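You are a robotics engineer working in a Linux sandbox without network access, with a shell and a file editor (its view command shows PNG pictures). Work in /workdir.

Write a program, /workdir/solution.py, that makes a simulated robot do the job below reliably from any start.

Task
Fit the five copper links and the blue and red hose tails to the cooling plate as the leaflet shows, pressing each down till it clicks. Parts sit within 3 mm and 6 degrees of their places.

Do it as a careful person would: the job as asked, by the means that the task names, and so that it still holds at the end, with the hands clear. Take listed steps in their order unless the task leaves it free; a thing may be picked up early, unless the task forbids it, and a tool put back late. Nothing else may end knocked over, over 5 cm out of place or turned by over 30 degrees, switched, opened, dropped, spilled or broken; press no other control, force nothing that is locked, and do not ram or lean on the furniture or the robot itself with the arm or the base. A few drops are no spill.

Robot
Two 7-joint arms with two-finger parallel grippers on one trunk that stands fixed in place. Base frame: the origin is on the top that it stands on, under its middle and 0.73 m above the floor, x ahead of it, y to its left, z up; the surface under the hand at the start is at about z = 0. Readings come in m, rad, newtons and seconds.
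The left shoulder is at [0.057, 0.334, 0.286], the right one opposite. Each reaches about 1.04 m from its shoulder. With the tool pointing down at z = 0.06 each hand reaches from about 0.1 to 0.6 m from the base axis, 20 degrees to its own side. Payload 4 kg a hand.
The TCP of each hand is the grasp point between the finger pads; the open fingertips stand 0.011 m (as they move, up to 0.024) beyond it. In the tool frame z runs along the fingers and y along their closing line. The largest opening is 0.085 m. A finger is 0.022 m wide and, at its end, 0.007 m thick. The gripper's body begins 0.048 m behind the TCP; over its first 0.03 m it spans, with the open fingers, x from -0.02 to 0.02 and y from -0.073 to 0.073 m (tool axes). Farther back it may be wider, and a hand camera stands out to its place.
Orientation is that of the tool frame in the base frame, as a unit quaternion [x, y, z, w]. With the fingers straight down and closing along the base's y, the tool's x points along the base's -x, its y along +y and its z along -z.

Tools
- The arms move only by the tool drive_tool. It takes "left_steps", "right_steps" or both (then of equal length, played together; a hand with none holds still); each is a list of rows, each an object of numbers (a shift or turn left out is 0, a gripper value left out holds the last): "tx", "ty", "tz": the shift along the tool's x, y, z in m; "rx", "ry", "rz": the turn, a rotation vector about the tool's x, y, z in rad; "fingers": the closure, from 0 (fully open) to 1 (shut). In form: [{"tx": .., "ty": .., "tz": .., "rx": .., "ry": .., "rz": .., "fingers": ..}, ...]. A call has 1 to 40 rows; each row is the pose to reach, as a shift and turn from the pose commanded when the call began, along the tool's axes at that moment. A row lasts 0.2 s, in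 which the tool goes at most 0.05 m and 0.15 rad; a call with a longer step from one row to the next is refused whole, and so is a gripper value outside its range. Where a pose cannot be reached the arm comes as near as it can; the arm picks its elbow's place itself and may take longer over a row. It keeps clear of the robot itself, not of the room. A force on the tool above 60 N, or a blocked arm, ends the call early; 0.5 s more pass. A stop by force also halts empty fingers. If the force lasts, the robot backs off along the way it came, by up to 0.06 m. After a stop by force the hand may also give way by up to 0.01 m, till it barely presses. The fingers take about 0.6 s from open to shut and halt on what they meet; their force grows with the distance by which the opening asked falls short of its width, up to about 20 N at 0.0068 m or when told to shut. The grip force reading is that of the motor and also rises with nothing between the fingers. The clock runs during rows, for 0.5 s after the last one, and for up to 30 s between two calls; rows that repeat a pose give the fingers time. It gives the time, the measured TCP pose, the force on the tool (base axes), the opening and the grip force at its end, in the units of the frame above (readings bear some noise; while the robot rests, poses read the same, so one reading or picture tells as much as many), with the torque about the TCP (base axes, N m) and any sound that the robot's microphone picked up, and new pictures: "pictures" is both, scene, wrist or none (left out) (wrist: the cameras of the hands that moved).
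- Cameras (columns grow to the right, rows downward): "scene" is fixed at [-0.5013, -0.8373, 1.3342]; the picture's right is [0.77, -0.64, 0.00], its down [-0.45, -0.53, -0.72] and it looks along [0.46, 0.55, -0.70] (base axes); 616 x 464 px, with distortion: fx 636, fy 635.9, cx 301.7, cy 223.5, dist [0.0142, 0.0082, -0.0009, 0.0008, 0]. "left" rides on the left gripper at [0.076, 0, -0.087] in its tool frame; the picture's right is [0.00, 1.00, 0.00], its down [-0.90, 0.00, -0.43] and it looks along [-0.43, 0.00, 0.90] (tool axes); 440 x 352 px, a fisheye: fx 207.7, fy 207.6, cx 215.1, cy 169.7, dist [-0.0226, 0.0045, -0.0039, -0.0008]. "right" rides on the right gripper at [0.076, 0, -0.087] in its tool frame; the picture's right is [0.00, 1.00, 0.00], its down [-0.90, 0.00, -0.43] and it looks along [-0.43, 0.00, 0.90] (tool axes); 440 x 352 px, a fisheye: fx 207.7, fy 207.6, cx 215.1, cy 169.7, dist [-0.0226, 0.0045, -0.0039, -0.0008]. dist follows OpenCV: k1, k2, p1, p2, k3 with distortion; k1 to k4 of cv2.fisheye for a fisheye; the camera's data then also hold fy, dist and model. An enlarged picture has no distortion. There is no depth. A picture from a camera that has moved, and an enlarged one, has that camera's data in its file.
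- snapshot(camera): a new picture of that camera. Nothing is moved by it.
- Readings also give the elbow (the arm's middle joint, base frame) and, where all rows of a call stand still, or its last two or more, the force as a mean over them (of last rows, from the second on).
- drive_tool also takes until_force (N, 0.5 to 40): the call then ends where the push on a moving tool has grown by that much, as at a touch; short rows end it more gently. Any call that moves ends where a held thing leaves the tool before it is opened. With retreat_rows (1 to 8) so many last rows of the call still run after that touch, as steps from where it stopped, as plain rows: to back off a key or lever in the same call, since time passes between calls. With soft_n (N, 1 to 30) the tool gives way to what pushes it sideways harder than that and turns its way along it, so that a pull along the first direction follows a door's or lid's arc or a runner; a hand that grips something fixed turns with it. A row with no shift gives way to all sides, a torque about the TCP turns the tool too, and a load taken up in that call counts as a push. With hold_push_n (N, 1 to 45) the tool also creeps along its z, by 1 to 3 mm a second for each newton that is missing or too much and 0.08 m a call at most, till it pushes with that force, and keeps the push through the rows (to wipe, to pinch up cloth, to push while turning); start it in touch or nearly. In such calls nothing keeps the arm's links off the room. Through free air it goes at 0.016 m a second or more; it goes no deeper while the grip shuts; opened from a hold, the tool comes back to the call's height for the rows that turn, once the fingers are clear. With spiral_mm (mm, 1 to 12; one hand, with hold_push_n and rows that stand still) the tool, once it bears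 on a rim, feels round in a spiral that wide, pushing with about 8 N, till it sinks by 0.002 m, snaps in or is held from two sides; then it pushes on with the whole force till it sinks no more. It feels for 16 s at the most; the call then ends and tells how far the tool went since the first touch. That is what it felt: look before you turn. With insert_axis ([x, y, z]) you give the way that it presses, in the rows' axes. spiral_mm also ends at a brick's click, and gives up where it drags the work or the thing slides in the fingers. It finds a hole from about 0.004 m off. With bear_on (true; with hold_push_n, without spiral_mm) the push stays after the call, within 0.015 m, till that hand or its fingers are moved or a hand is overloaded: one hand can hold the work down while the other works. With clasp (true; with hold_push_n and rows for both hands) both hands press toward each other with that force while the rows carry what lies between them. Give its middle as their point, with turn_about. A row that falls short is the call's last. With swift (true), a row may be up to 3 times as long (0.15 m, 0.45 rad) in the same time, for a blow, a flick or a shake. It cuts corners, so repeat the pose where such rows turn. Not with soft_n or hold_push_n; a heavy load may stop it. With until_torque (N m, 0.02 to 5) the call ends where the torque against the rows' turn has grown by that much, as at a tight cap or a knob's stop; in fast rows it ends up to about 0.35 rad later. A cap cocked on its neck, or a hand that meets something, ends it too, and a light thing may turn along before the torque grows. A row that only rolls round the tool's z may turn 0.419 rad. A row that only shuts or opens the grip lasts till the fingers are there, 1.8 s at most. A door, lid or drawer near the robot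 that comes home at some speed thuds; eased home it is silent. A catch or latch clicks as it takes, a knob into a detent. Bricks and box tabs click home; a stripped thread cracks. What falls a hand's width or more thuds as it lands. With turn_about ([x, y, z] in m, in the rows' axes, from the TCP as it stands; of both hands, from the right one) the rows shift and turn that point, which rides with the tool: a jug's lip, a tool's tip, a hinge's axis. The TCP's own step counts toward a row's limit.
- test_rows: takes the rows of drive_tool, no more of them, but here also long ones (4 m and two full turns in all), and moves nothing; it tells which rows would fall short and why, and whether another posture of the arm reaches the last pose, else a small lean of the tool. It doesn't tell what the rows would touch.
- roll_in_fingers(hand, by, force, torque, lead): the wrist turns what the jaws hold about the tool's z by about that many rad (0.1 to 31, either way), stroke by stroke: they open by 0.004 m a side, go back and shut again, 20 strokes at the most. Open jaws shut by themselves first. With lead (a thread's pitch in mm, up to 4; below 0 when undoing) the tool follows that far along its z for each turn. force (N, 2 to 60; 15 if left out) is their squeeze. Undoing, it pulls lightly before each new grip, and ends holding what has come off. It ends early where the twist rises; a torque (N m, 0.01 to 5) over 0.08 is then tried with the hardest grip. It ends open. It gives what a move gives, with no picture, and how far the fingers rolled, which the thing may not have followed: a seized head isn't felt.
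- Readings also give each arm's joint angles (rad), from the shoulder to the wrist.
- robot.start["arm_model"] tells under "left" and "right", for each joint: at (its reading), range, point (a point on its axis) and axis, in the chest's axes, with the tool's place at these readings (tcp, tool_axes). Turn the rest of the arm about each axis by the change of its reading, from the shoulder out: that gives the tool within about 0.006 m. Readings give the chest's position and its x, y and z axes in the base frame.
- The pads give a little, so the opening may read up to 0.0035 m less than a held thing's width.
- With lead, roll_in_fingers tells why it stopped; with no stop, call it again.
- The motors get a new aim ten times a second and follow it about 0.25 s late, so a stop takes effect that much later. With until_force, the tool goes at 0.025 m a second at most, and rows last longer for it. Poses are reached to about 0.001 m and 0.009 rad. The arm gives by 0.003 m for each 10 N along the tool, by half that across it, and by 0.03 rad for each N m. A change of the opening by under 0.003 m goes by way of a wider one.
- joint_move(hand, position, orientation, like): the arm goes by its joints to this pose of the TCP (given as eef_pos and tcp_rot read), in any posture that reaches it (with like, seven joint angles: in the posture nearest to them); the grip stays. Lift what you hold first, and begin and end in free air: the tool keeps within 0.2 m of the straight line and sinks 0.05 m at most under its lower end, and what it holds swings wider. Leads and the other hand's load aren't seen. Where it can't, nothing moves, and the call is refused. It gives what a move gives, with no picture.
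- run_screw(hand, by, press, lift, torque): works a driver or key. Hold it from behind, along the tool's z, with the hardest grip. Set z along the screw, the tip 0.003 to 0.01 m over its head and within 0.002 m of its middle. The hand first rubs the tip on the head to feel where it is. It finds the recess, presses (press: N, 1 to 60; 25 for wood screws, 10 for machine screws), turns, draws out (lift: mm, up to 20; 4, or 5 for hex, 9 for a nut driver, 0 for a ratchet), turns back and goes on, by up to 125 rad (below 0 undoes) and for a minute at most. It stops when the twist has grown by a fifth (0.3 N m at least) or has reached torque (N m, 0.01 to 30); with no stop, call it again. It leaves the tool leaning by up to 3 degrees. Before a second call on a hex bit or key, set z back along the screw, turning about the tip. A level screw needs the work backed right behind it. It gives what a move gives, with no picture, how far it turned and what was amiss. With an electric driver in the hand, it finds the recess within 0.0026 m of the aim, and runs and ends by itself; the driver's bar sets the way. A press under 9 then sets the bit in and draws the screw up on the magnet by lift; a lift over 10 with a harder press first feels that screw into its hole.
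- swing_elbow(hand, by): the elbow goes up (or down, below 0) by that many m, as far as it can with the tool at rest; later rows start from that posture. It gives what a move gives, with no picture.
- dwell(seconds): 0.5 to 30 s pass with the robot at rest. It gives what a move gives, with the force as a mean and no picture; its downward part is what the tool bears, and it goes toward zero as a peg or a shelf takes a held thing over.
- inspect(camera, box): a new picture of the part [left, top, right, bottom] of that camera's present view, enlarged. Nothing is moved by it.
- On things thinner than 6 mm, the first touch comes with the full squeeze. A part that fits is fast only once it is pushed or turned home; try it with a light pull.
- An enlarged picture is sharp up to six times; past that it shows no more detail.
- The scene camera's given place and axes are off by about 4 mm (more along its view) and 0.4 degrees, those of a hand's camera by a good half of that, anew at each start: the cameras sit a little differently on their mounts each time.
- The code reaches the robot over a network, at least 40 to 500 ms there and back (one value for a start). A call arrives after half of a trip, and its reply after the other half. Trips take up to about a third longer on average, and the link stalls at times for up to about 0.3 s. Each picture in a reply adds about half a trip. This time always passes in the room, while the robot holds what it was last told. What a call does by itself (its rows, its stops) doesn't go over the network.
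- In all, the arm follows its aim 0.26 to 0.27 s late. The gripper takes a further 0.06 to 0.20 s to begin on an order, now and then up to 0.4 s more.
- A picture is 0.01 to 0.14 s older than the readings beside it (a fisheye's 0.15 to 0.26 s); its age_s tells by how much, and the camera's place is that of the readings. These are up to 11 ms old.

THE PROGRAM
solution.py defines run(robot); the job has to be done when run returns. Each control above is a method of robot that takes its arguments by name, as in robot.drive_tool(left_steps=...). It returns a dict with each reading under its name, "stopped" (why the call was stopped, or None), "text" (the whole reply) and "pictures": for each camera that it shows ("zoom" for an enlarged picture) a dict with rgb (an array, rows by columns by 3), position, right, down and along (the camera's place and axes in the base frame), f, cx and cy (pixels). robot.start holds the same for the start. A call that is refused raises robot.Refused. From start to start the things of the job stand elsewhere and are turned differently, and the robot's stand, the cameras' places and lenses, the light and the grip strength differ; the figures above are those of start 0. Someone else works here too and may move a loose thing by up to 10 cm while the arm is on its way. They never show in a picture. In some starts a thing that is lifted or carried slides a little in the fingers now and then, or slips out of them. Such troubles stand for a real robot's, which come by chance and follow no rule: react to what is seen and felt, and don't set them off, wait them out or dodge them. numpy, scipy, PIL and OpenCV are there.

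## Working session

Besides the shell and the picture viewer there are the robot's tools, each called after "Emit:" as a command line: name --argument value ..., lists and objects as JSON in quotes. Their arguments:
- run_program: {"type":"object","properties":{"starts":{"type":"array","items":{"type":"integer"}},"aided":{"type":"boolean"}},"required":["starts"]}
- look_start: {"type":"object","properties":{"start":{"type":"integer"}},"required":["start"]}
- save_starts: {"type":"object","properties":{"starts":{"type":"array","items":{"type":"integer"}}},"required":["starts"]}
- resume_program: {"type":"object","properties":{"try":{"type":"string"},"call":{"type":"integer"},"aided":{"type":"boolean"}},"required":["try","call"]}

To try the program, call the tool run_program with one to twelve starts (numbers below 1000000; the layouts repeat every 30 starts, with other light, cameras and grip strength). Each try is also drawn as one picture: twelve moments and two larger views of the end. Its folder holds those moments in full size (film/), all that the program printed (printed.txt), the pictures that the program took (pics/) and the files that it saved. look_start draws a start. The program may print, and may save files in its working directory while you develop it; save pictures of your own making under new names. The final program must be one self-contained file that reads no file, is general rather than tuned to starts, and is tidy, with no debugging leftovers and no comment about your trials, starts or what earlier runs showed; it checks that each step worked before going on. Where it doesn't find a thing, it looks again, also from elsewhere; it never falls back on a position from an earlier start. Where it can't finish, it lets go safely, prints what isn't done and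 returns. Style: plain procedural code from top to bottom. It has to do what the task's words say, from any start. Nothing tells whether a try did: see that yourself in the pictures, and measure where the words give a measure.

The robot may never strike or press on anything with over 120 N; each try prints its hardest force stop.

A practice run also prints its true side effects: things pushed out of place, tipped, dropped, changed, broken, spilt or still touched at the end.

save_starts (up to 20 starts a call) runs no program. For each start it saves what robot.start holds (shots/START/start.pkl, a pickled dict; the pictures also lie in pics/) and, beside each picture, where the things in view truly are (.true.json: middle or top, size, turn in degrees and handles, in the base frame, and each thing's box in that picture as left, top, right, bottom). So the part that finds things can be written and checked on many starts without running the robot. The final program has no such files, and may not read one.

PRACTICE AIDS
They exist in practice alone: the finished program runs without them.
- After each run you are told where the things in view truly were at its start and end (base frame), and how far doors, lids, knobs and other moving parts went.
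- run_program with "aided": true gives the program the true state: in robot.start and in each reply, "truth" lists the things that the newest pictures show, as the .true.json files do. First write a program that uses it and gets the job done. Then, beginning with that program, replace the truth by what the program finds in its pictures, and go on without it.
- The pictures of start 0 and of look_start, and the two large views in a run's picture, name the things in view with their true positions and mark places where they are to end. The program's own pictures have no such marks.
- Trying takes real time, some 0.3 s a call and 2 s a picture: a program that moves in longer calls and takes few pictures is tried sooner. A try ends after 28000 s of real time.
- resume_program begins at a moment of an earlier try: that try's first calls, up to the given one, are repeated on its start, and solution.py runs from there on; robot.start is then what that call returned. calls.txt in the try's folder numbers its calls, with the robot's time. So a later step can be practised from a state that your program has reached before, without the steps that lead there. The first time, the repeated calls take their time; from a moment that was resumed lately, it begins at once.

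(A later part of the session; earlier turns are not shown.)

View /workdir/pics/sheet0.png

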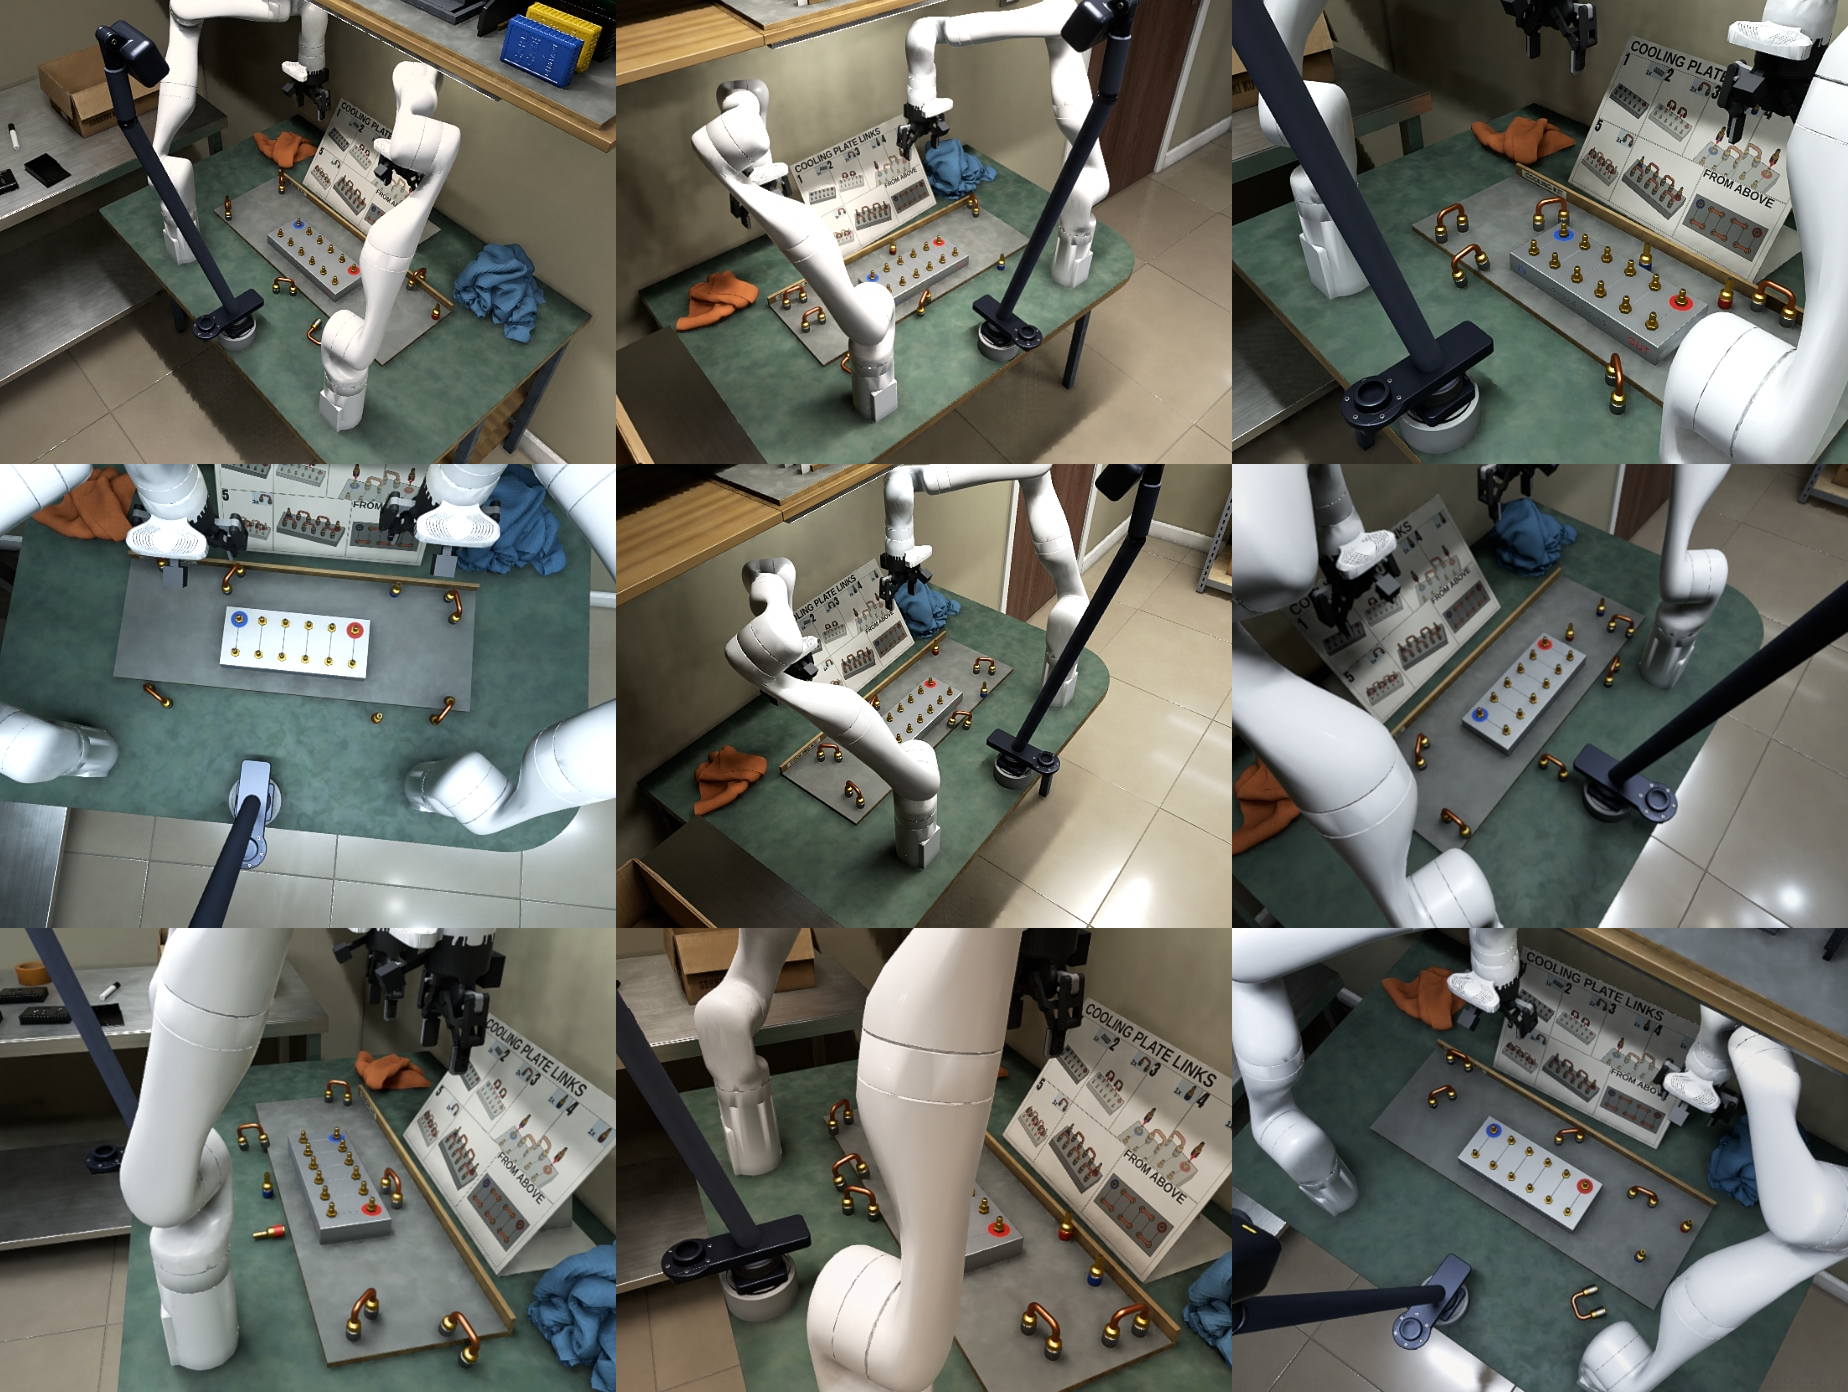

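```bash
cd /workdir; cat > dev/base.py <<'E'
import numpy as np, cv2, pickle, time
from scipy.spatial.transform import Rotation as Rot

def pose_of(r,h):
    return np.array(r[h+'_eef_pos'],float), Rot.from_quat(r[h+'_tcp_rot']).as_matrix()
def down(yaw=0,pitch=0):
    return Rot.from_euler('z',yaw,degrees=True).as_matrix()@Rot.from_euler('y',pitch,degrees=True).as_matrix()@np.diag([-1.,1,-1])
class A:
    def __init__(s,robot):
        s.r=robot; s.last=robot.start
        s.cmd={h:pose_of(robot.start,h) for h in('left','right')}
    def go(s,h,p,R=None,fingers=None,step=0.04,hold=0,**kw):
        p0,R0=s.cmd[h]
        if R is None: R=R0
        p=np.array(p,float)
        d=R0.T@(p-p0); rv=Rot.from_matrix(R0.T@R).as_rotvec()
        n=max(1,int(np.ceil(max(np.linalg.norm(d)/step,np.linalg.norm(rv)/0.14))))
        rows=[]
        for i in list(range(1,n+1))+[n]*hold:
            row=dict(zip(('tx','ty','tz','rx','ry','rz'),map(float,np.r_[d,rv]*i/n)))
            if fingers is not None: row['fingers']=fingers
            rows.append(row)
        r=s.r.drive_tool(**{h+'_steps':rows},**kw)
        s.last=r
        s.cmd[h]=(p,R) if not r['stopped'] else pose_of(r,h)
        q,Q=pose_of(r,h)
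        print(h,'->',np.round(p,4),'err',np.round((q-p)*1000,1),'rot',np.round(Rot.from_matrix(Q@R.T).as_rotvec(),3),'F',r[h+'_wrist_force'],'w',r[h+'_grip_width'],r['stopped'],'t',r['time_s'])
        return r
E
cat dev/base.py > solution.py; cat >> solution.py <<'E'
def run(robot):
    a=A(robot)
    T=robot.start['truth']
    print(T)
    print([m for m in dir(robot) if not m.startswith('_')])
    a.go('left',[0.35,0.40,0.28])
    r=a.go('right',[0.36,0.12,0.27],down(0,-25))
    print(r['text']); print(r.keys())
    r=robot.snapshot(camera='right'); print(r['text'])
    r=robot.inspect(camera='right',box=[100,60,340,252]); print(r['text'], {k:v for k,v in r['pictures']['zoom'].items() if k!='rgb'}, r['pictures']['zoom']['rgb'].shape)
    r=robot.inspect(camera='right',box=[100,80,220,176])
    r=robot.inspect(camera='right',box=[210,80,330,176])
    r=robot.inspect(camera='right',box=[100,160,220,256])
    r=robot.inspect(camera='right',box=[210,160,330,256])
    r=robot.inspect(camera='scene',box=[300,90,450,250])
    r=a.go('right',[0.33,0.055,0.17],down(0,0))
    r=robot.snapshot(camera='right')
    r=robot.inspect(camera='right',box=[100,60,340,252])
    r=robot.inspect(camera='right',box=[180,120,260,184])
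    r=a.go('right',[0.33,0.055,0.25],down(0,0))
    r=a.go('right',[0.42,-0.2,0.25],down(0,0))
    r=a.go('right',[0.42,-0.2,0.13],down(0,0))
    r=robot.snapshot(camera='right')
    r=robot.inspect(camera='right',box=[160,120,300,232])
    r=robot.inspect(camera='right',box=[40,100,180,212])
    r=a.go('right',[0.22,-0.137,0.13],down(0,0))
    r=robot.snapshot(camera='right')
    r=robot.inspect(camera='right',box=[160,50,280,146])
E
```

```text
(no output)
```

Emit:
run_program --starts '[0]' --aided true

```text
start 0: the program ran to its end; ended at 14 s after 22 calls; force stops 0; side effects: none; picture: runs/004_start0/film.png
truly, at the start (base frame, m): copper link middle [0.437, 0.36, 0.042], turned -131.0 degrees; copper link middle [0.18, 0.03, 0.03], turned -49.0 degrees; copper link middle [0.238, 0.372, 0.042], turned -124.0 degrees; copper link middle [0.469, -0.183, 0.037], turned 1.0 degrees; copper link middle [0.16, -0.137, 0.009], turned 101.0 degrees; blue hose tail middle [0.441, -0.086, 0.038], turned -20.0 degrees; red hose tail middle [0.421, -0.291, 0.038], turned 38.0 degrees; leaflet middle [0.597, 0.131, 0.133], turned -91.0 degrees; orange polishing cloth middle [0.566, 0.501, 0.021]; cooling plate middle [0.313, 0.055, 0.042], turned -90.0 degrees; cooling kit board middle [0.343, 0.055, 0.018], turned -90.0 degrees; blue t-shirt middle [0.605, -0.342, 0.044]
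truly, at the end (base frame, m): copper link middle [0.437, 0.36, 0.042], turned -131.0 degrees; copper link middle [0.18, 0.03, 0.03], turned -49.0 degrees; copper link middle [0.238, 0.372, 0.042], turned -124.0 degrees; copper link middle [0.469, -0.183, 0.037], turned 1.0 degrees; copper link middle [0.16, -0.137, 0.009], turned 101.0 degrees; blue hose tail middle [0.441, -0.086, 0.038], turned -20.0 degrees; red hose tail middle [0.421, -0.291, 0.038], turned 38.0 degrees; cooling plate middle [0.313, 0.055, 0.042], turned -90.0 degrees; cooling kit board middle [0.343, 0.055, 0.018], turned -90.0 degrees; orange polishing cloth middle [0.566, 0.501, 0.021]; leaflet middle [0.597, 0.131, 0.133], turned -91.0 degrees; blue t-shirt middle [0.605, -0.342, 0.044]
, 'centre': [0.605, -0.342, 0.044], 'corners': [[0.515, -0.271, 0.003], [0.54, -0.49, 0.007], [0.69, -0.443, 0.002], [0.668, -0.267, 0.061]], 'top_z': 0.144}]
['Refused', 'start']
left -> [0.35 0.4  0.28] err [ 0.3 -0.9  0.6] rot [ 0.    -0.002  0.   ] F [-0.2, -0.1, 1.0] w 0.0851 None t 1.8
right -> [0.36 0.12 0.27] err [ 1.   0.5 -0.7] rot [-0.005 -0.001 -0.003] F [-0.4, 0.5, -0.3] w 0.0851 None t 3.6
time_s: 3.6
left_eef_pos: [0.3502, 0.3994, 0.2802]
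left_tcp_rot: [0.0, 1.0, 0.0, 0.0]
left_wrist_force: [0.2, -1.4, 0.6]
left_moment: [-0.03, 0.02, -0.02]
left_grip_width: 0.0851
left_grip_force: 0.1
left_joint angles: [-1.487, 0.396, -1.632, 1.909, 0.414, 1.283, 2.868]
left_elbow: [0.062, 0.4897, 0.6742]
right_eef_pos: [0.361, 0.1205, 0.2693]
right_tcp_rot: [0.001, 0.976, -0.003, 0.217]
right_wrist_force: [-0.4, 0.5, -0.3]
right_moment: [-0.01, -0.01, 0.01]
right_grip_width: 0.0851
right_grip_force: 0.0
right_joint angles: [0.904, 0.518, -0.487, 1.452, 0.712, 1.21, 1.559]
right_elbow: [0.1921, -0.1707, 0.6521]
right joints allow a turn about the tool's z of: [5.585, -1.745]
chest position: [0.0, 0.0001, 0.2857]
chest axes: [[1.0, 0.0, 0.0], [0.0, 1.0, 0.0], [0.0, 0.0, 1.0]]
dict_keys(['stopped', 'text', 'time_s', 'left_eef_pos', 'left_tcp_rot', 'left_wrist_force', 'left_moment', 'left_grip_width', 'left_grip_force', 'left_joint angles', 'left_elbow', 'right_eef_pos', 'right_tcp_rot', 'right_wrist_force', 'right_moment', 'right_grip_width', 'right_grip_force', 'right_joint angles', 'right_elbow', "right joints allow a turn about the tool's z of", 'chest position', 'chest axes', 'truth', 'pictures'])
taken
1.41 times; it has an f, cx and cy of its own {'position': array([0.2548, 0.1203, 0.3167]), 'right': array([ 0.001 ,  1.    , -0.0059]), 'down': array([0.6366, 0.004 , 0.7712]), 'along': array([ 0.7712, -0.0045, -0.6366]), 'f': 292.8, 'cx': 207.7, 'cy': 249.9, 'age_s': 0.192} (440, 440, 3)
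right -> [0.33  0.055 0.17 ] err [-1.5  0.8 -1.1] rot [ 0.004 -0.002  0.002] F [1.1, -1.2, 0.5] w 0.0851 None t 5.8
right -> [0.33  0.055 0.25 ] err [-0.6 -0.1  1.1] rot [ 0.006 -0.002  0.002] F [0.0, 0.1, -0.3] w 0.0851 None t 7.3
right -> [ 0.42 -0.2   0.25] err [-0.6 -1.5 -0.1] rot [0.004 0.    0.   ] F [0.5, 0.5, -0.3] w 0.0851 None t 9.4
right -> [ 0.42 -0.2   0.13] err [0.3 1.3 1.6] rot [0.002 0.002 0.002] F [-0.5, -0.4, -0.2] w 0.0851 None t 10.6
right -> [ 0.22  -0.137  0.13 ] err [ 0.6  1.3 -0.8] rot [0.004 0.    0.002] F [-0.7, -0.3, -0.7] w 0.0851 None t 13.5
```

```bash
cd /workdir; ls runs/004_start0 runs/004_start0/pics; cat runs/004_start0/calls.txt; python3 -c "
import cv2,glob,numpy as np
fs=sorted(glob.glob('runs/004_start0/pics/*.png'))
for f in fs: print(f,cv2.imread(f).shape)
"; cat runs/004_start0/pics/*zoom*.json
```

```text
runs/004_start0:
calls.txt
film
film.png
pics
printed.txt
solution.py

runs/004_start0/pics:
000_left.json
000_left.png
000_right.json
000_right.png
000_scene.json
000_scene.png
003_right.json
003_right.png
004_zoom.json
004_zoom.png
005_zoom.json
005_zoom.png
006_zoom.json
006_zoom.png
007_zoom.json
007_zoom.png
008_zoom.json
008_zoom.png
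009_zoom.json
009_zoom.png
012_right.json
012_right.png
013_zoom.json
013_zoom.png
014_zoom.json
014_zoom.png
018_right.json
018_right.png
019_zoom.json
019_zoom.png
020_zoom.json
020_zoom.png
023_right.json
023_right.png
024_zoom.json
024_zoom.png
1 1.8 s drive_tool
2 3.6 s drive_tool
3 3.7 s snapshot
4 3.8 s inspect
5 3.9 s inspect
6 4.0 s inspect
7 4.1 s inspect
8 4.2 s inspect
9 4.4 s inspect
10 5.8 s drive_tool
11 5.8 s snapshot
12 6.0 s inspect
13 6.1 s inspect
14 7.3 s drive_tool
15 9.4 s drive_tool
16 10.6 s drive_tool
17 10.7 s snapshot
18 10.8 s inspect
19 10.9 s inspect
20 13.5 s drive_tool
21 13.6 s snapshot
22 13.7 s inspect
runs/004_start0/pics/000_left.png (352, 440, 3)
runs/004_start0/pics/000_right.png (352, 440, 3)
runs/004_start0/pics/000_scene.png (464, 616, 3)
runs/004_start0/pics/003_right.png (352, 440, 3)
runs/004_start0/pics/004_zoom.png (440, 440, 3)
runs/004_start0/pics/005_zoom.png (440, 440, 3)
runs/004_start0/pics/006_zoom.png (440, 440, 3)
runs/004_start0/pics/007_zoom.png (440, 440, 3)
runs/004_start0/pics/008_zoom.png (440, 440, 3)
runs/004_start0/pics/009_zoom.png (462, 616, 3)
runs/004_start0/pics/012_right.png (352, 440, 3)
runs/004_start0/pics/013_zoom.png (440, 440, 3)
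runs/004_start0/pics/014_zoom.png (440, 440, 3)
runs/004_start0/pics/018_right.png (352, 440, 3)
runs/004_start0/pics/019_zoom.png (440, 440, 3)
runs/004_start0/pics/020_zoom.png (440, 440, 3)
runs/004_start0/pics/023_right.png (352, 440, 3)
runs/004_start0/pics/024_zoom.png (440, 440, 3)
{"position": [0.2548, 0.1203, 0.3167], "right": [0.001, 1.0, -0.0059], "down": [0.6366, 0.004, 0.7712], "along": [0.7712, -0.0045, -0.6366], "f": 292.8, "cx": 207.7, "cy": 249.9, "age_s": 0.192}{"position": [0.255, 0.12, 0.3167], "right": [0.0007, 1.0, -0.0054], "down": [0.6368, 0.0038, 0.7711], "along": [0.7711, -0.0041, -0.6368], "f": 625.5, "cx": 424.1, "cy": 374.6, "age_s": 0.188}{"position": [0.2553, 0.12, 0.3167], "right": [0.0005, 1.0, -0.005], "down": [0.637, 0.0035, 0.7709], "along": [0.7709, -0.0036, -0.637], "f": 625.5, "cx": 16.4, "cy": 374.4, "age_s": 0.165}{"position": [0.2553, 0.1199, 0.3167], "right": [0.0004, 1.0, -0.0049], "down": [0.6371, 0.0035, 0.7708], "along": [0.7708, -0.0035, -0.6371], "f": 629.6, "cx": 424.0, "cy": 77.3, "age_s": 0.176}{"position": [0.2554, 0.1198, 0.3168], "right": [0.0004, 1.0, -0.0049], "down": [0.6371, 0.0035, 0.7707], "along": [0.7707, -0.0034, -0.6371], "f": 629.6, "cx": 16.5, "cy": 77.3, "age_s": 0.186}{"position": [-0.5013, -0.8373, 1.3342], "right": [0.7664, -0.6423, 0.0], "down": [-0.448, -0.5345, -0.7166], "along": [0.4603, 0.5492, -0.6975], "f": 1838.5, "cx": 96.4, "cy": 385.3, "age_s": 0.09}{"position": [0.2525, 0.0548, 0.2562], "right": [-0.0014, 1.0, 0.0023], "down": [0.9026, 0.0003, 0.4304], "along": [0.4304, 0.0027, -0.9026], "f": 292.8, "cx": 207.7, "cy": 249.9, "age_s": 0.166}{"position": [0.2525, 0.0549, 0.2563], "right": [-0.0014, 1.0, 0.0022], "down": [0.9027, 0.0003, 0.4303], "along": [0.4303, 0.0026, -0.9027], "f": 1102.3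, "cx": 192.1, "cy": 318.1, "age_s": 0.186}{"position": [0.3441, -0.1993, 0.2192], "right": [-0.0018, 1.0, 0.0018], "down": [0.903, 0.0008, 0.4297], "along": [0.4297, 0.0024, -0.903], "f": 600.7, "cx": 169.0, "cy": 198.7, "age_s": 0.171}{"position": [0.3441, -0.1994, 0.2192], "right": [-0.0017, 1.0, 0.0018], "down": [0.9029, 0.0007, 0.43], "along": [0.4299, 0.0024, -0.9029], "f": 414.6, "cx": 510.8, "cy": 262.4, "age_s": 0.181}{"position": [0.1444, -0.1365, 0.2167], "right": [-0.0015, 1.0, 0.0019], "down": [0.9027, 0.0005, 0.4303], "along": [0.4303, 0.0024, -0.9027], "f": 644.4, "cx": 200.5, "cy": 477.7, "age_s": 0.177}
```

```bash
cd /workdir; cat > dev/mont.py <<'E'
import cv2,sys,numpy as np
def mont(ims,cols,out,size=None,labels=None):
    ims=[cv2.imread(i) if isinstance(i,str) else i for i in ims]
    if size: ims=[cv2.resize(i,None,fx=size/i.shape[1],fy=size/i.shape[1],interpolation=cv2.INTER_CUBIC) for i in ims]
    H=max(i.shape[0] for i in ims);W=max(i.shape[1] for i in ims)
    rows=(len(ims)+cols-1)//cols
    o=np.zeros((H*rows,W*cols,3),np.uint8)
    for k,i in enumerate(ims):
        i=i.copy()
        if labels: cv2.putText(i,str(labels[k]),(3,14),0,0.5,(0,255,255),1)
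        o[k//cols*H:k//cols*H+i.shape[0],k%cols*W:k%cols*W+i.shape[1]]=i
    cv2.imwrite(out,o)
if __name__=='__main__':
    import os
    fs=sys.argv[4:]
    mont(fs,int(sys.argv[2]),sys.argv[1],int(sys.argv[3]) or None,[os.path.basename(f)[:-4] for f in fs])
E
P=runs/004_start0/pics; python3 -c "
import cv2,sys
sys.path.insert(0,'dev')
from mont import mont
mont([cv2.rotate(cv2.imread('$P/00%d_zoom.png'%i),cv2.ROTATE_180) for i in (8,7,6,5)],2,'pics/a.png',700)
"; python3 dev/mont.py pics/b.png 3 560 $P/012_right.png $P/013_zoom.png $P/014_zoom.png $P/019_zoom.png $P/020_zoom.png $P/024_zoom.png
```

```text
(no output)
```

View /workdir/pics/a.png

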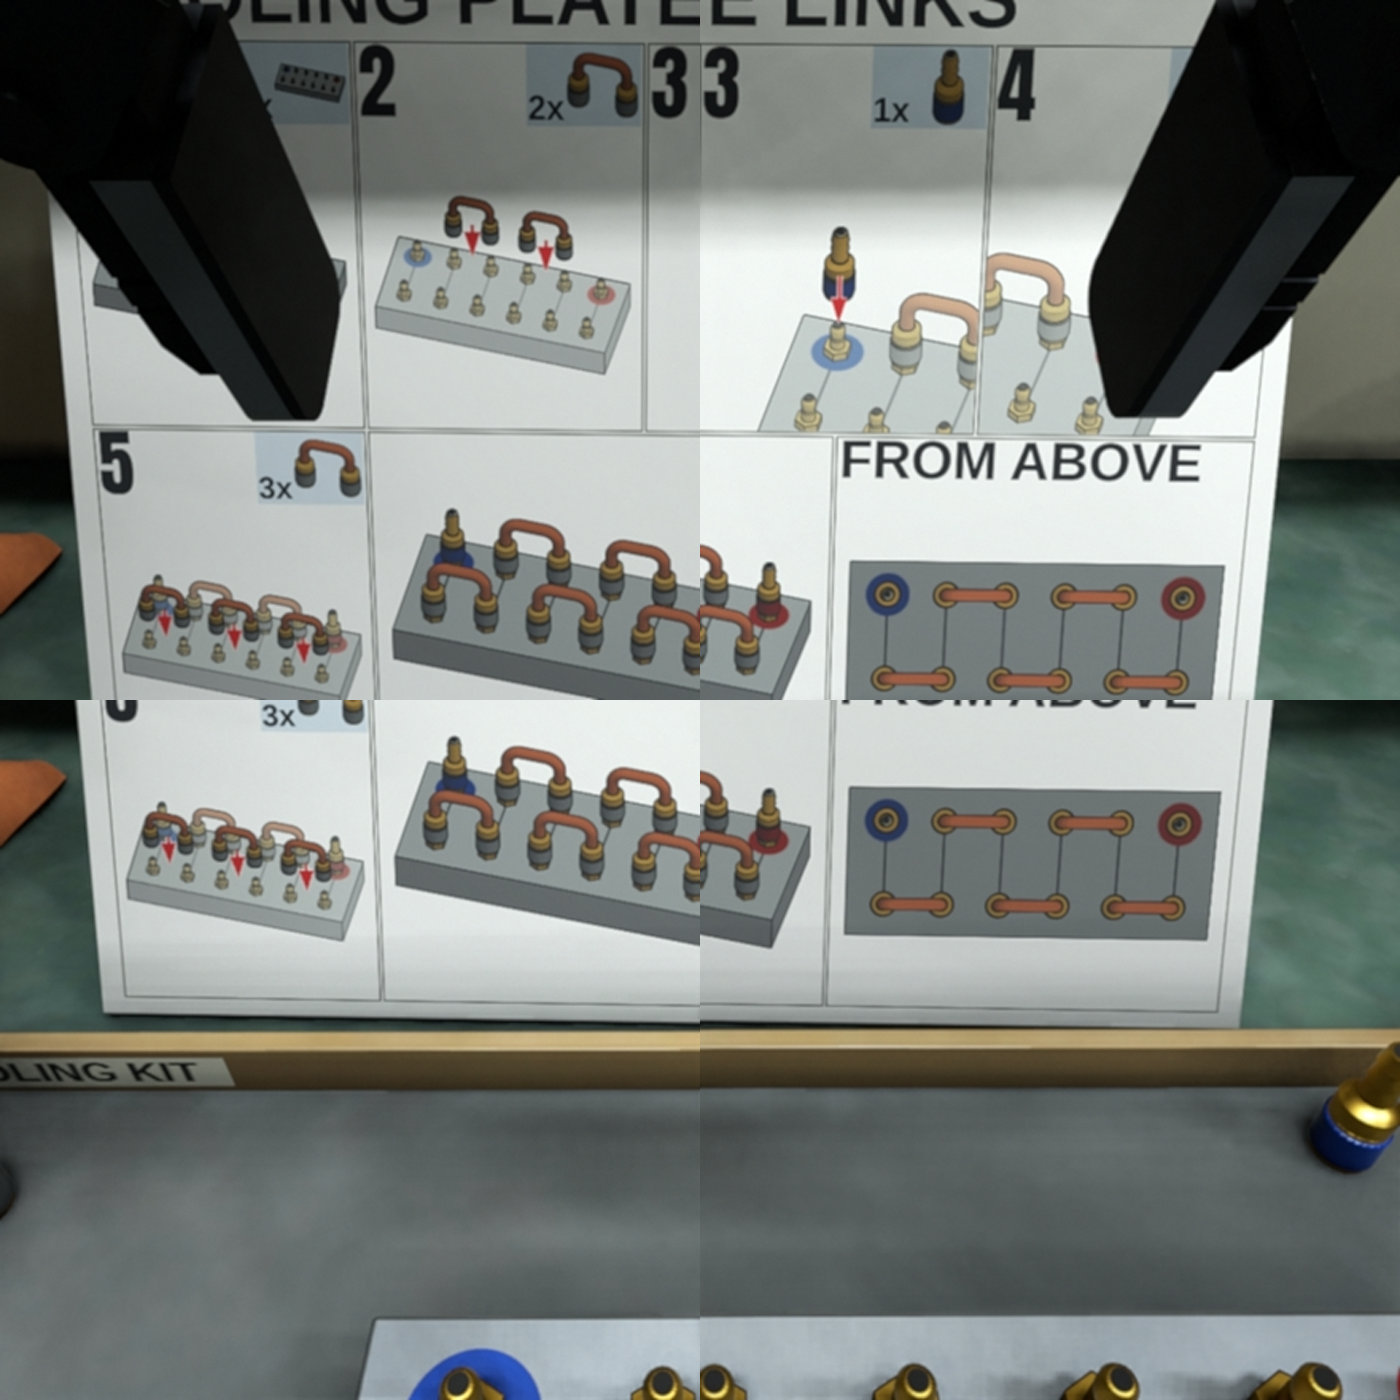

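View /workdir/pics/b.png

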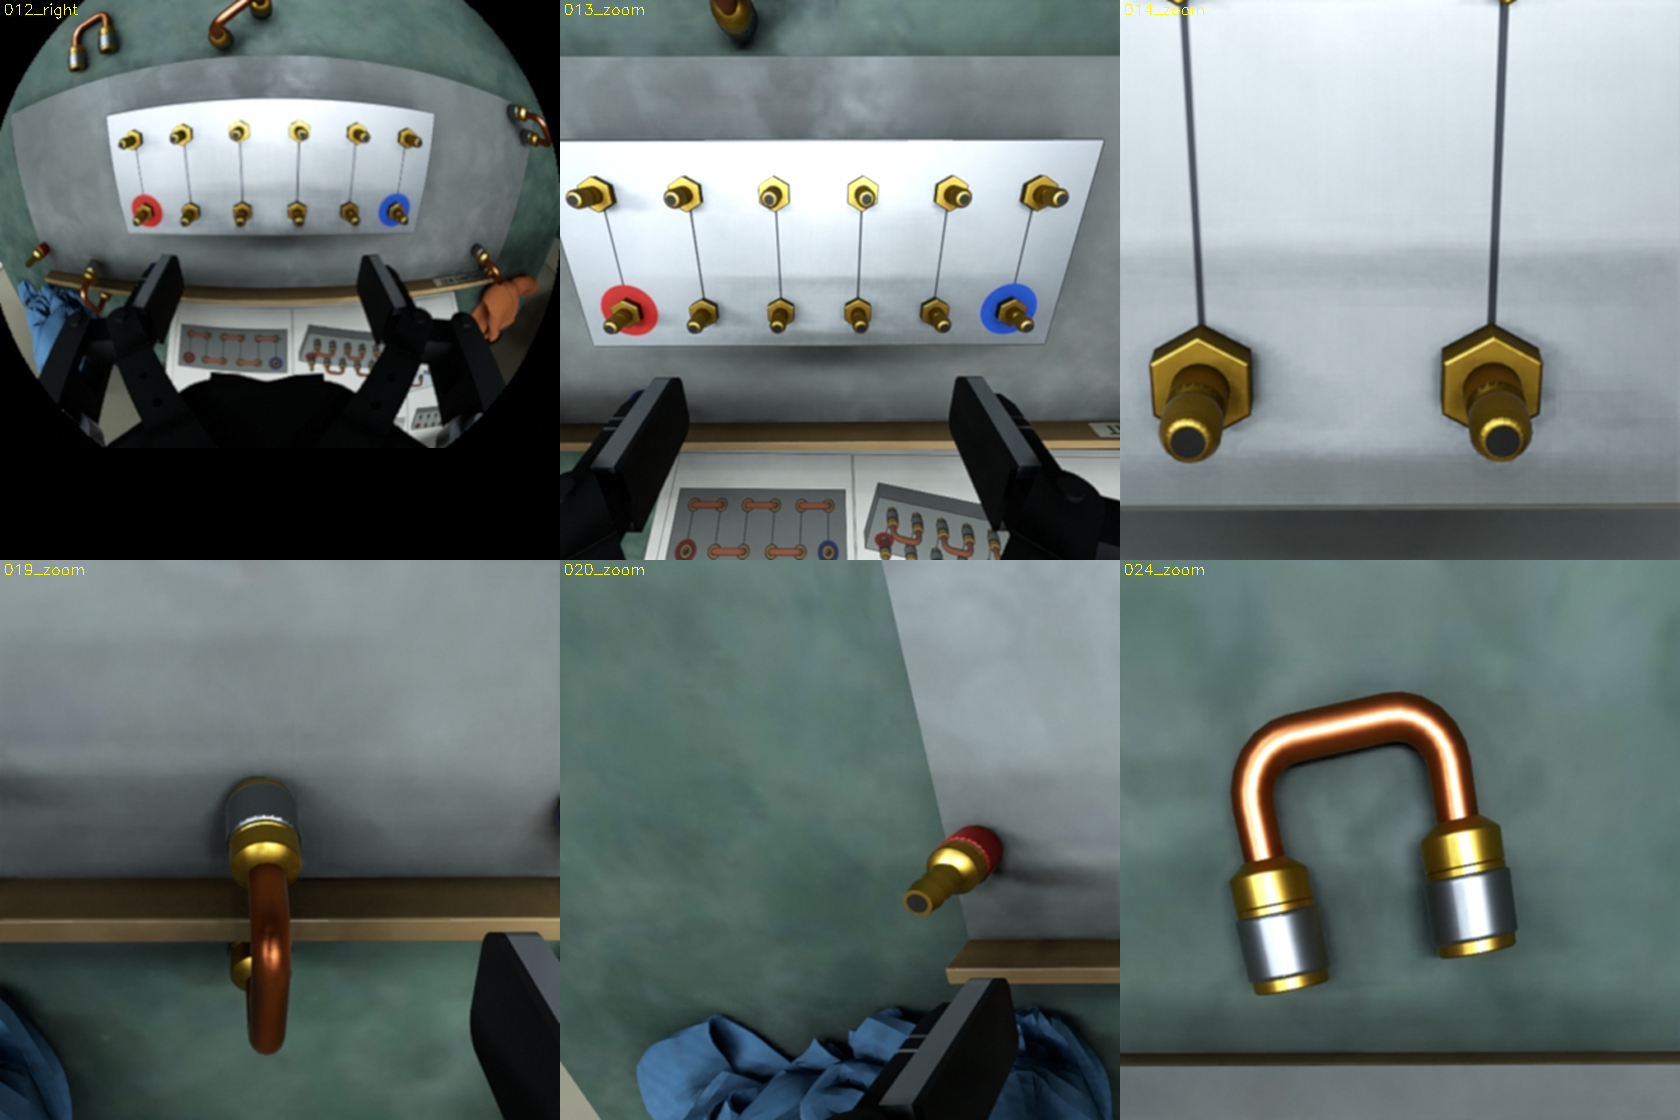

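```bash
cd /workdir; cat > dev/cam.py <<'E'
import json,cv2,numpy as np
def load(f):
    f=f[:-4] if f.endswith('.png') else f
    c=json.load(open(f+'.json'))
    for k in('position','right','down','along'): c[k]=np.array(c[k])
    c['rgb']=cv2.imread(f+'.png')[...,::-1].copy()
    return c
def proj(c,P):
    Q=(np.asarray(P)-c['position'])@np.array([c['right'],c['down'],c['along']]).T
    if c.get('model')=='fisheye':
        r=np.hypot(Q[...,0],Q[...,1])+1e-12; t=np.arctan2(r,Q[...,2]); k=c['dist']
        s=t*(1+k[0]*t**2+k[1]*t**4+k[2]*t**6+k[3]*t**8)/r
    else: s=1/Q[...,2]
    return np.stack([c['f']*Q[...,0]*s+c['cx'],c.get('fy',c['f'])*Q[...,1]*s+c['cy']],-1)
def ortho(c,o,ex,ey,ur,vr,res=1e-4,grid=0.005):
    u=np.arange(ur[0],ur[1],res);v=np.arange(vr[1],vr[0],-res)
    U,V=np.meshgrid(u,v)
    P=np.array(o)+U[...,None]*np.array(ex)+V[...,None]*np.array(ey)
    m=proj(c,P).astype(np.float32)
    im=cv2.remap(c['rgb'][...,::-1].copy(),m[...,0],m[...,1],cv2.INTER_CUBIC)
    if grid:
        ov=im.copy()
        for g in np.arange(np.ceil(ur[0]/grid)*grid,ur[1],grid):
            x=int(round((g-ur[0])/res)); cv2.line(ov,(x,0),(x,len(v)),(255,255,0),1); cv2.putText(im,'%d'%round(g*1000),(x+2,12),0,0.4,(255,255,255))
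        for g in np.arange(np.ceil(vr[0]/grid)*grid,vr[1],grid):
            y=int(round((vr[1]-g)/res)); cv2.line(ov,(0,y),(len(u),y),(255,255,0),1); cv2.putText(im,'%d'%round(g*1000),(2,y-2),0,0.4,(255,255,255))
        im=cv2.addWeighted(im,0.75,ov,0.25,0)
    return im
E
python3 -c "
import sys;sys.path.insert(0,'dev')
from cam import *
from mont import mont
c=load('runs/004_start0/pics/024_zoom')
a=np.radians(101); ex=np.array([np.cos(a),np.sin(a),0]); t=np.radians(8)
ez=np.array([-np.sin(a),np.cos(a),0])*np.cos(t)+np.array([0,0,-np.sin(t)])
i1=ortho(c,np.array([0.16,-0.137,0.009])-ez*0.0295,ex,ez,(-.04,.04),(-.01,.07))
c=load('runs/004_start0/pics/013_zoom')
i2=ortho(c,[0.313,0.055,0.072],[0,-1,0],[1,0,0],(-.16,.16),(-.07,.07),4e-4,0.01)
i3=ortho(c,[0.313,0.055,0.044],[0,-1,0],[1,0,0],(-.16,.16),(-.07,.07),4e-4,0.01)
mont([i1,np.vstack([i2,i3])],2,'pics/a.png')
"
```

```text
(no output)
```

View /workdir/pics/a.png

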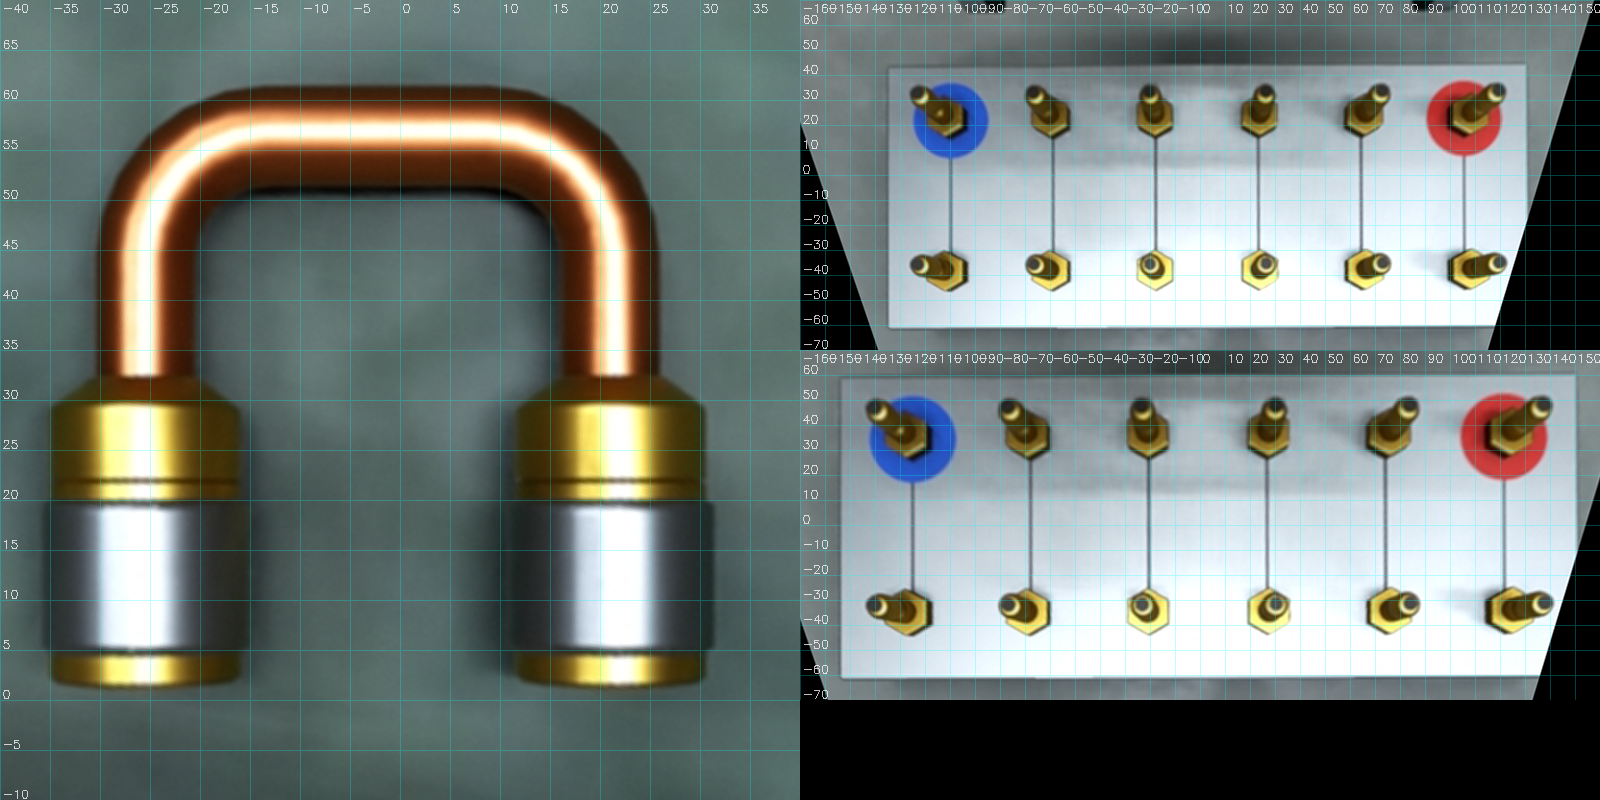

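```bash
cd /workdir; cat >> dev/base.py <<'E'
def proj(c,P):
    Q=(np.asarray(P)-c['position'])@np.array([c['right'],c['down'],c['along']]).T
    if c.get('model')=='fisheye':
        r=np.hypot(Q[...,0],Q[...,1])+1e-12; t=np.arctan2(r,Q[...,2]); k=c['dist']
        s=t*(1+k[0]*t**2+k[1]*t**4+k[2]*t**6+k[3]*t**8)/r
    else: s=1/Q[...,2]
    return np.stack([c['f']*Q[...,0]*s+c['cx'],c.get('fy',c['f'])*Q[...,1]*s+c['cy']],-1)
def zoom(a,h,P,rad):
    c=dict(a.r.start['pictures'][h]); p0,R0=pose_of(a.r.start,h); p,R=pose_of(a.last,h)
    c['position']=p+R@R0.T@(c['position']-p0)
    for k in('right','down','along'): c[k]=R@R0.T@c[k]
    u=proj(c,P); s=max(37,rad/np.linalg.norm(np.array(P)-c['position'])*c['f'])
    box=[int(max(0,u[0]-s)),int(max(0,u[1]-s)),int(min(440,u[0]+s)),int(min(352,u[1]+s))]
    return a.r.inspect(camera=h,box=box)
def extra(r):
    print('   ',[l for l in r['text'].split('\n') if not l.startswith(('left_','right_','chest','time_s'))])
def parts(r):
    for t in r.get('truth',[]):
        if 'link' in t['name'] or 'tail' in t['name'] or 'plate' in t['name']: print('     ',t['name'],t['centre'],t['yaw'],t['tilt'],{k:v for k,v in t.items() if k not in('name','centre','yaw','tilt','size','box','foot_top_z')})
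E
cat dev/base.py > solution.py; cat >> solution.py <<'E'
def run(robot):
    a=A(robot)
    a.go('right',[0.35,-0.25,0.25],down(0,0))
    a.go('left',[0.238,0.372,0.2],down(56),fingers=0.6)
    r=a.go('left',[0.238,0.372,0.10],hold=2)
    zoom(a,'left',[0.238,0.372,0.045],0.05)
    r=a.go('left',[0.238,0.372,0.066],step=0.015,hold=1)
    zoom(a,'left',[0.238,0.372,0.045],0.05)
    r=a.go('left',[0.238,0.372,0.066],fingers=1.0,hold=3); print(r['text'])
    r=a.go('left',[0.238,0.372,0.17],hold=2,pictures='both'); parts(r)
    zoom(a,'left',[0.238,0.372,0.149],0.05)
    T=np.array([0.348,0.055+0.046,0.072+0.054])
    r=a.go('left',T+[0,0,0.045],down(90),hold=2)
    r=a.go('right',[0.30,-0.09,0.14],down(0,0))
    r=a.go('left',T+[0,0,0.006],hold=2,pictures='both'); parts(r)
    zoom(a,'left',T-[0,0,0.035],0.05)
    zoom(a,'right',T-[0,0,0.035],0.05)
    for dz in range(2,-32,-2):
        r=a.go('left',T+[0,0,dz/1000],hold=1); extra(r); print('    M',r['left_moment'])
        if r['left_wrist_force'][2]>35 or r['stopped']: break
    r=robot.snapshot(camera='left'); parts(r)
    zoom(a,'left',T-[0,0,0.05],0.05)
    zoom(a,'right',T-[0,0,0.05],0.05)
    r=a.go('left',a.cmd['left'][0],fingers=0.6,hold=3)
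    r=a.go('left',T+[0,0,0.05],hold=1,pictures='both'); parts(r)
    zoom(a,'right',T-[0,0,0.05],0.05)
E
```

```text
(no output)
```

Emit:
run_program --starts '[0]' --aided true

```text
start 0: the program ran to its end; ended at 38 s after 37 calls; force stops 0; side effects: none; picture: runs/005_start0/film.png
truly, at the start (base frame, m): copper link middle [0.437, 0.36, 0.042], turned -131.0 degrees; copper link middle [0.18, 0.03, 0.03], turned -49.0 degrees; copper link middle [0.238, 0.372, 0.042], turned -124.0 degrees; copper link middle [0.469, -0.183, 0.037], turned 1.0 degrees; copper link middle [0.16, -0.137, 0.009], turned 101.0 degrees; blue hose tail middle [0.441, -0.086, 0.038], turned -20.0 degrees; red hose tail middle [0.421, -0.291, 0.038], turned 38.0 degrees; leaflet middle [0.597, 0.131, 0.133], turned -91.0 degrees; orange polishing cloth middle [0.566, 0.501, 0.021]; cooling plate middle [0.313, 0.055, 0.042], turned -90.0 degrees; cooling kit board middle [0.343, 0.055, 0.018], turned -90.0 degrees; blue t-shirt middle [0.605, -0.342, 0.044]
truly, at the end (base frame, m): copper link middle [0.437, 0.36, 0.042], turned -131.0 degrees; copper link middle [0.18, 0.03, 0.03], turned -49.0 degrees; copper link middle [0.238, 0.372, 0.042], turned -124.0 degrees; copper link middle [0.469, -0.183, 0.037], turned 1.0 degrees; copper link middle [0.16, -0.137, 0.009], turned 101.0 degrees; blue hose tail middle [0.441, -0.086, 0.038], turned -20.0 degrees; red hose tail middle [0.421, -0.291, 0.038], turned 38.0 degrees; cooling plate middle [0.313, 0.055, 0.042], turned -90.0 degrees; cooling kit board middle [0.343, 0.055, 0.018], turned -90.0 degrees; leaflet middle [0.597, 0.131, 0.133], turned -91.0 degrees; blue t-shirt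 middle [0.605, -0.342, 0.044]
03  0.003 -0.001] F [0.2, -0.2, -0.1] w 0.0002 None t 28.9
    ["left joints allow a turn about the tool's z of: [1.92, -5.236]"]
    M [-0.03, -0.02, 0.0]
left -> [0.348 0.101 0.106] err [-0.3  0.3 57.6] rot [ 0.003  0.003 -0.001] F [0.2, 0.7, 0.2] w 0.0002 None t 29.9
    ["left joints allow a turn about the tool's z of: [1.92, -5.236]"]
    M [-0.01, 0.0, -0.01]
left -> [0.348 0.101 0.104] err [ 0.4 -0.2 57.4] rot [ 0.003  0.003 -0.001] F [-1.1, -0.2, -1.4] w 0.0002 None t 30.9
    ["left joints allow a turn about the tool's z of: [1.92, -5.236]"]
    M [0.03, -0.03, -0.02]
left -> [0.348 0.101 0.102] err [ 0.3 -0.3 58.5] rot [ 0.003  0.003 -0.001] F [-0.2, -0.3, 0.8] w 0.0002 None t 31.9
    ["left joints allow a turn about the tool's z of: [1.92, -5.236]"]
    M [-0.02, 0.02, -0.01]
left -> [0.348 0.101 0.1  ] err [ 0.7  0.4 58. ] rot [ 0.003  0.003 -0.001] F [0.1, -0.9, -0.7] w 0.0002 None t 32.8
    ["left joints allow a turn about the tool's z of: [1.92, -5.236]"]
    M [-0.03, 0.0, 0.01]
left -> [0.348 0.101 0.098] err [ 0.7  0.2 57.4] rot [ 0.003  0.003 -0.001] F [0.3, -0.5, 0.1] w 0.0002 None t 33.8
    ["left joints allow a turn about the tool's z of: [1.92, -5.236]"]
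    M [0.03, -0.03, 0.0]
left -> [0.348 0.101 0.096] err [ 0.1 -0.7 58.4] rot [ 0.003  0.003 -0.001] F [1.4, 0.1, -0.1] w 0.0002 None t 34.9
    ["left joints allow a turn about the tool's z of: [1.92, -5.236]"]
    M [-0.01, -0.03, -0.01]
      copper link [0.437, 0.36, 0.042] -131.0 0 {}
      copper link [0.18, 0.03, 0.03] -49.0 0 {}
      copper link [0.238, 0.372, 0.042] -124.0 0 {}
      copper link [0.469, -0.183, 0.037] 1.0 15 {}
      copper link [0.16, -0.137, 0.009] 101.0 98 {}
      blue hose tail [0.441, -0.086, 0.038] -20.0 0 {}
      red hose tail [0.421, -0.291, 0.038] 38.0 0 {}
      cooling plate [0.313, 0.055, 0.042] -90.0 0 {}
left -> [0.348 0.101 0.096] err [ 0.1 -0.7 58.4] rot [ 0.003  0.003 -0.001] F [-0.5, 0.9, -0.7] w 0.034 None t 37.1
left -> [0.348 0.101 0.176] err [-0.5 -0.2 56.2] rot [ 0.001 -0.001 -0.003] F [0.4, -0.7, 0.0] w 0.034 None t 38.3
      copper link [0.437, 0.36, 0.042] -131.0 0 {}
      copper link [0.18, 0.03, 0.03] -49.0 0 {}
      copper link [0.238, 0.372, 0.042] -124.0 0 {}
      copper link [0.469, -0.183, 0.037] 1.0 15 {}
      copper link [0.16, -0.137, 0.009] 101.0 98 {}
      blue hose tail [0.441, -0.086, 0.038] -20.0 0 {}
      red hose tail [0.421, -0.291, 0.038] 38.0 0 {}
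      cooling plate [0.313, 0.055, 0.042] -90.0 0 {}
```

```bash
cd /workdir; head -32 runs/005_start0/printed.txt | cut -c1-200
```

```text
right -> [ 0.35 -0.25  0.25] err [ 0.3 -1.   0.7] rot [ 0.002 -0.004  0.   ] F [-0.1, 0.4, -0.7] w 0.0851 None t 1.6
left -> [0.238 0.372 0.2  ] err [ 0.8 -0.6 -1.5] rot [ 0.003 -0.005  0.002] F [-1.0, 0.1, 0.4] w 0.0337 None t 4.4
left -> [0.238 0.372 0.1  ] err [-0.4 -0.6 25.5] rot [ 0.003 -0.001 -0.001] F [-0.2, 0.2, 0.9] w 0.0337 None t 6.4
left -> [0.238 0.372 0.066] err [-0.6 -0.4 58.2] rot [ 0.003 -0.001 -0.001] F [0.2, -0.1, 0.6] w 0.0337 None t 7.3
left -> [0.238 0.372 0.066] err [-0.3  0.1 58.2] rot [ 0.003 -0.001 -0.001] F [0.6, 0.2, -0.3] w 0.0002 None t 9.2
time_s: 9.2
left_eef_pos: [0.2377, 0.3721, 0.1242]
left_tcp_rot: [-0.469, 0.883, 0.001, 0.001]
left_wrist_force: [0.6, 0.2, -0.3]
left_mean force: [-0.06, -0.29, 0.04]
left_moment: [-0.01, -0.01, 0.0]
left_grip_width: 0.0002
left_grip_force: 16.5
left_joint angles: [-1.353, 0.258, -1.285, 2.531, 0.464, 0.586, 1.847]
left_elbow: [0.0736, 0.4316, 0.6906]
right_eef_pos: [0.3507, -0.2502, 0.2508]
right_tcp_rot: [0.0, 1.0, 0.0, 0.0]
right_wrist_force: [-0.3, -0.3, 0.4]
right_mean force: [0.16, -0.09, 0.11]
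right_moment: [0.02, -0.01, -0.01]
right_grip_width: 0.0851
right_grip_force: 0.1
right_joint angles: [-0.239, 0.079, -0.534, 1.984, 0.045, 1.089, 2.826]
right_elbow: [0.0878, -0.3437, 0.708]
left joints allow a turn about the tool's z of: [2.269, -5.236]
chest position: [0.0, 0.0001, 0.2857]
chest axes: [[1.0, 0.0, 0.0], [0.0, 1.0, 0.0], [0.0, 0.0, 1.0]]
left -> [0.238 0.372 0.17 ] err [ 0.7  1.4 59.6] rot [-0.002  0.004 -0.001] F [-0.3, -0.4, 0.2] w 0.0002 None t 11.1
      copper link [0.437, 0.36, 0.042] -131.0 0 {}
      copper link [0.18, 0.03, 0.03] -49.0 0 {}
      copper link [0.238, 0.372, 0.042] -124.0 0 {}
      copper link [0.469, -0.183, 0.037] 1.0 15 {}
```

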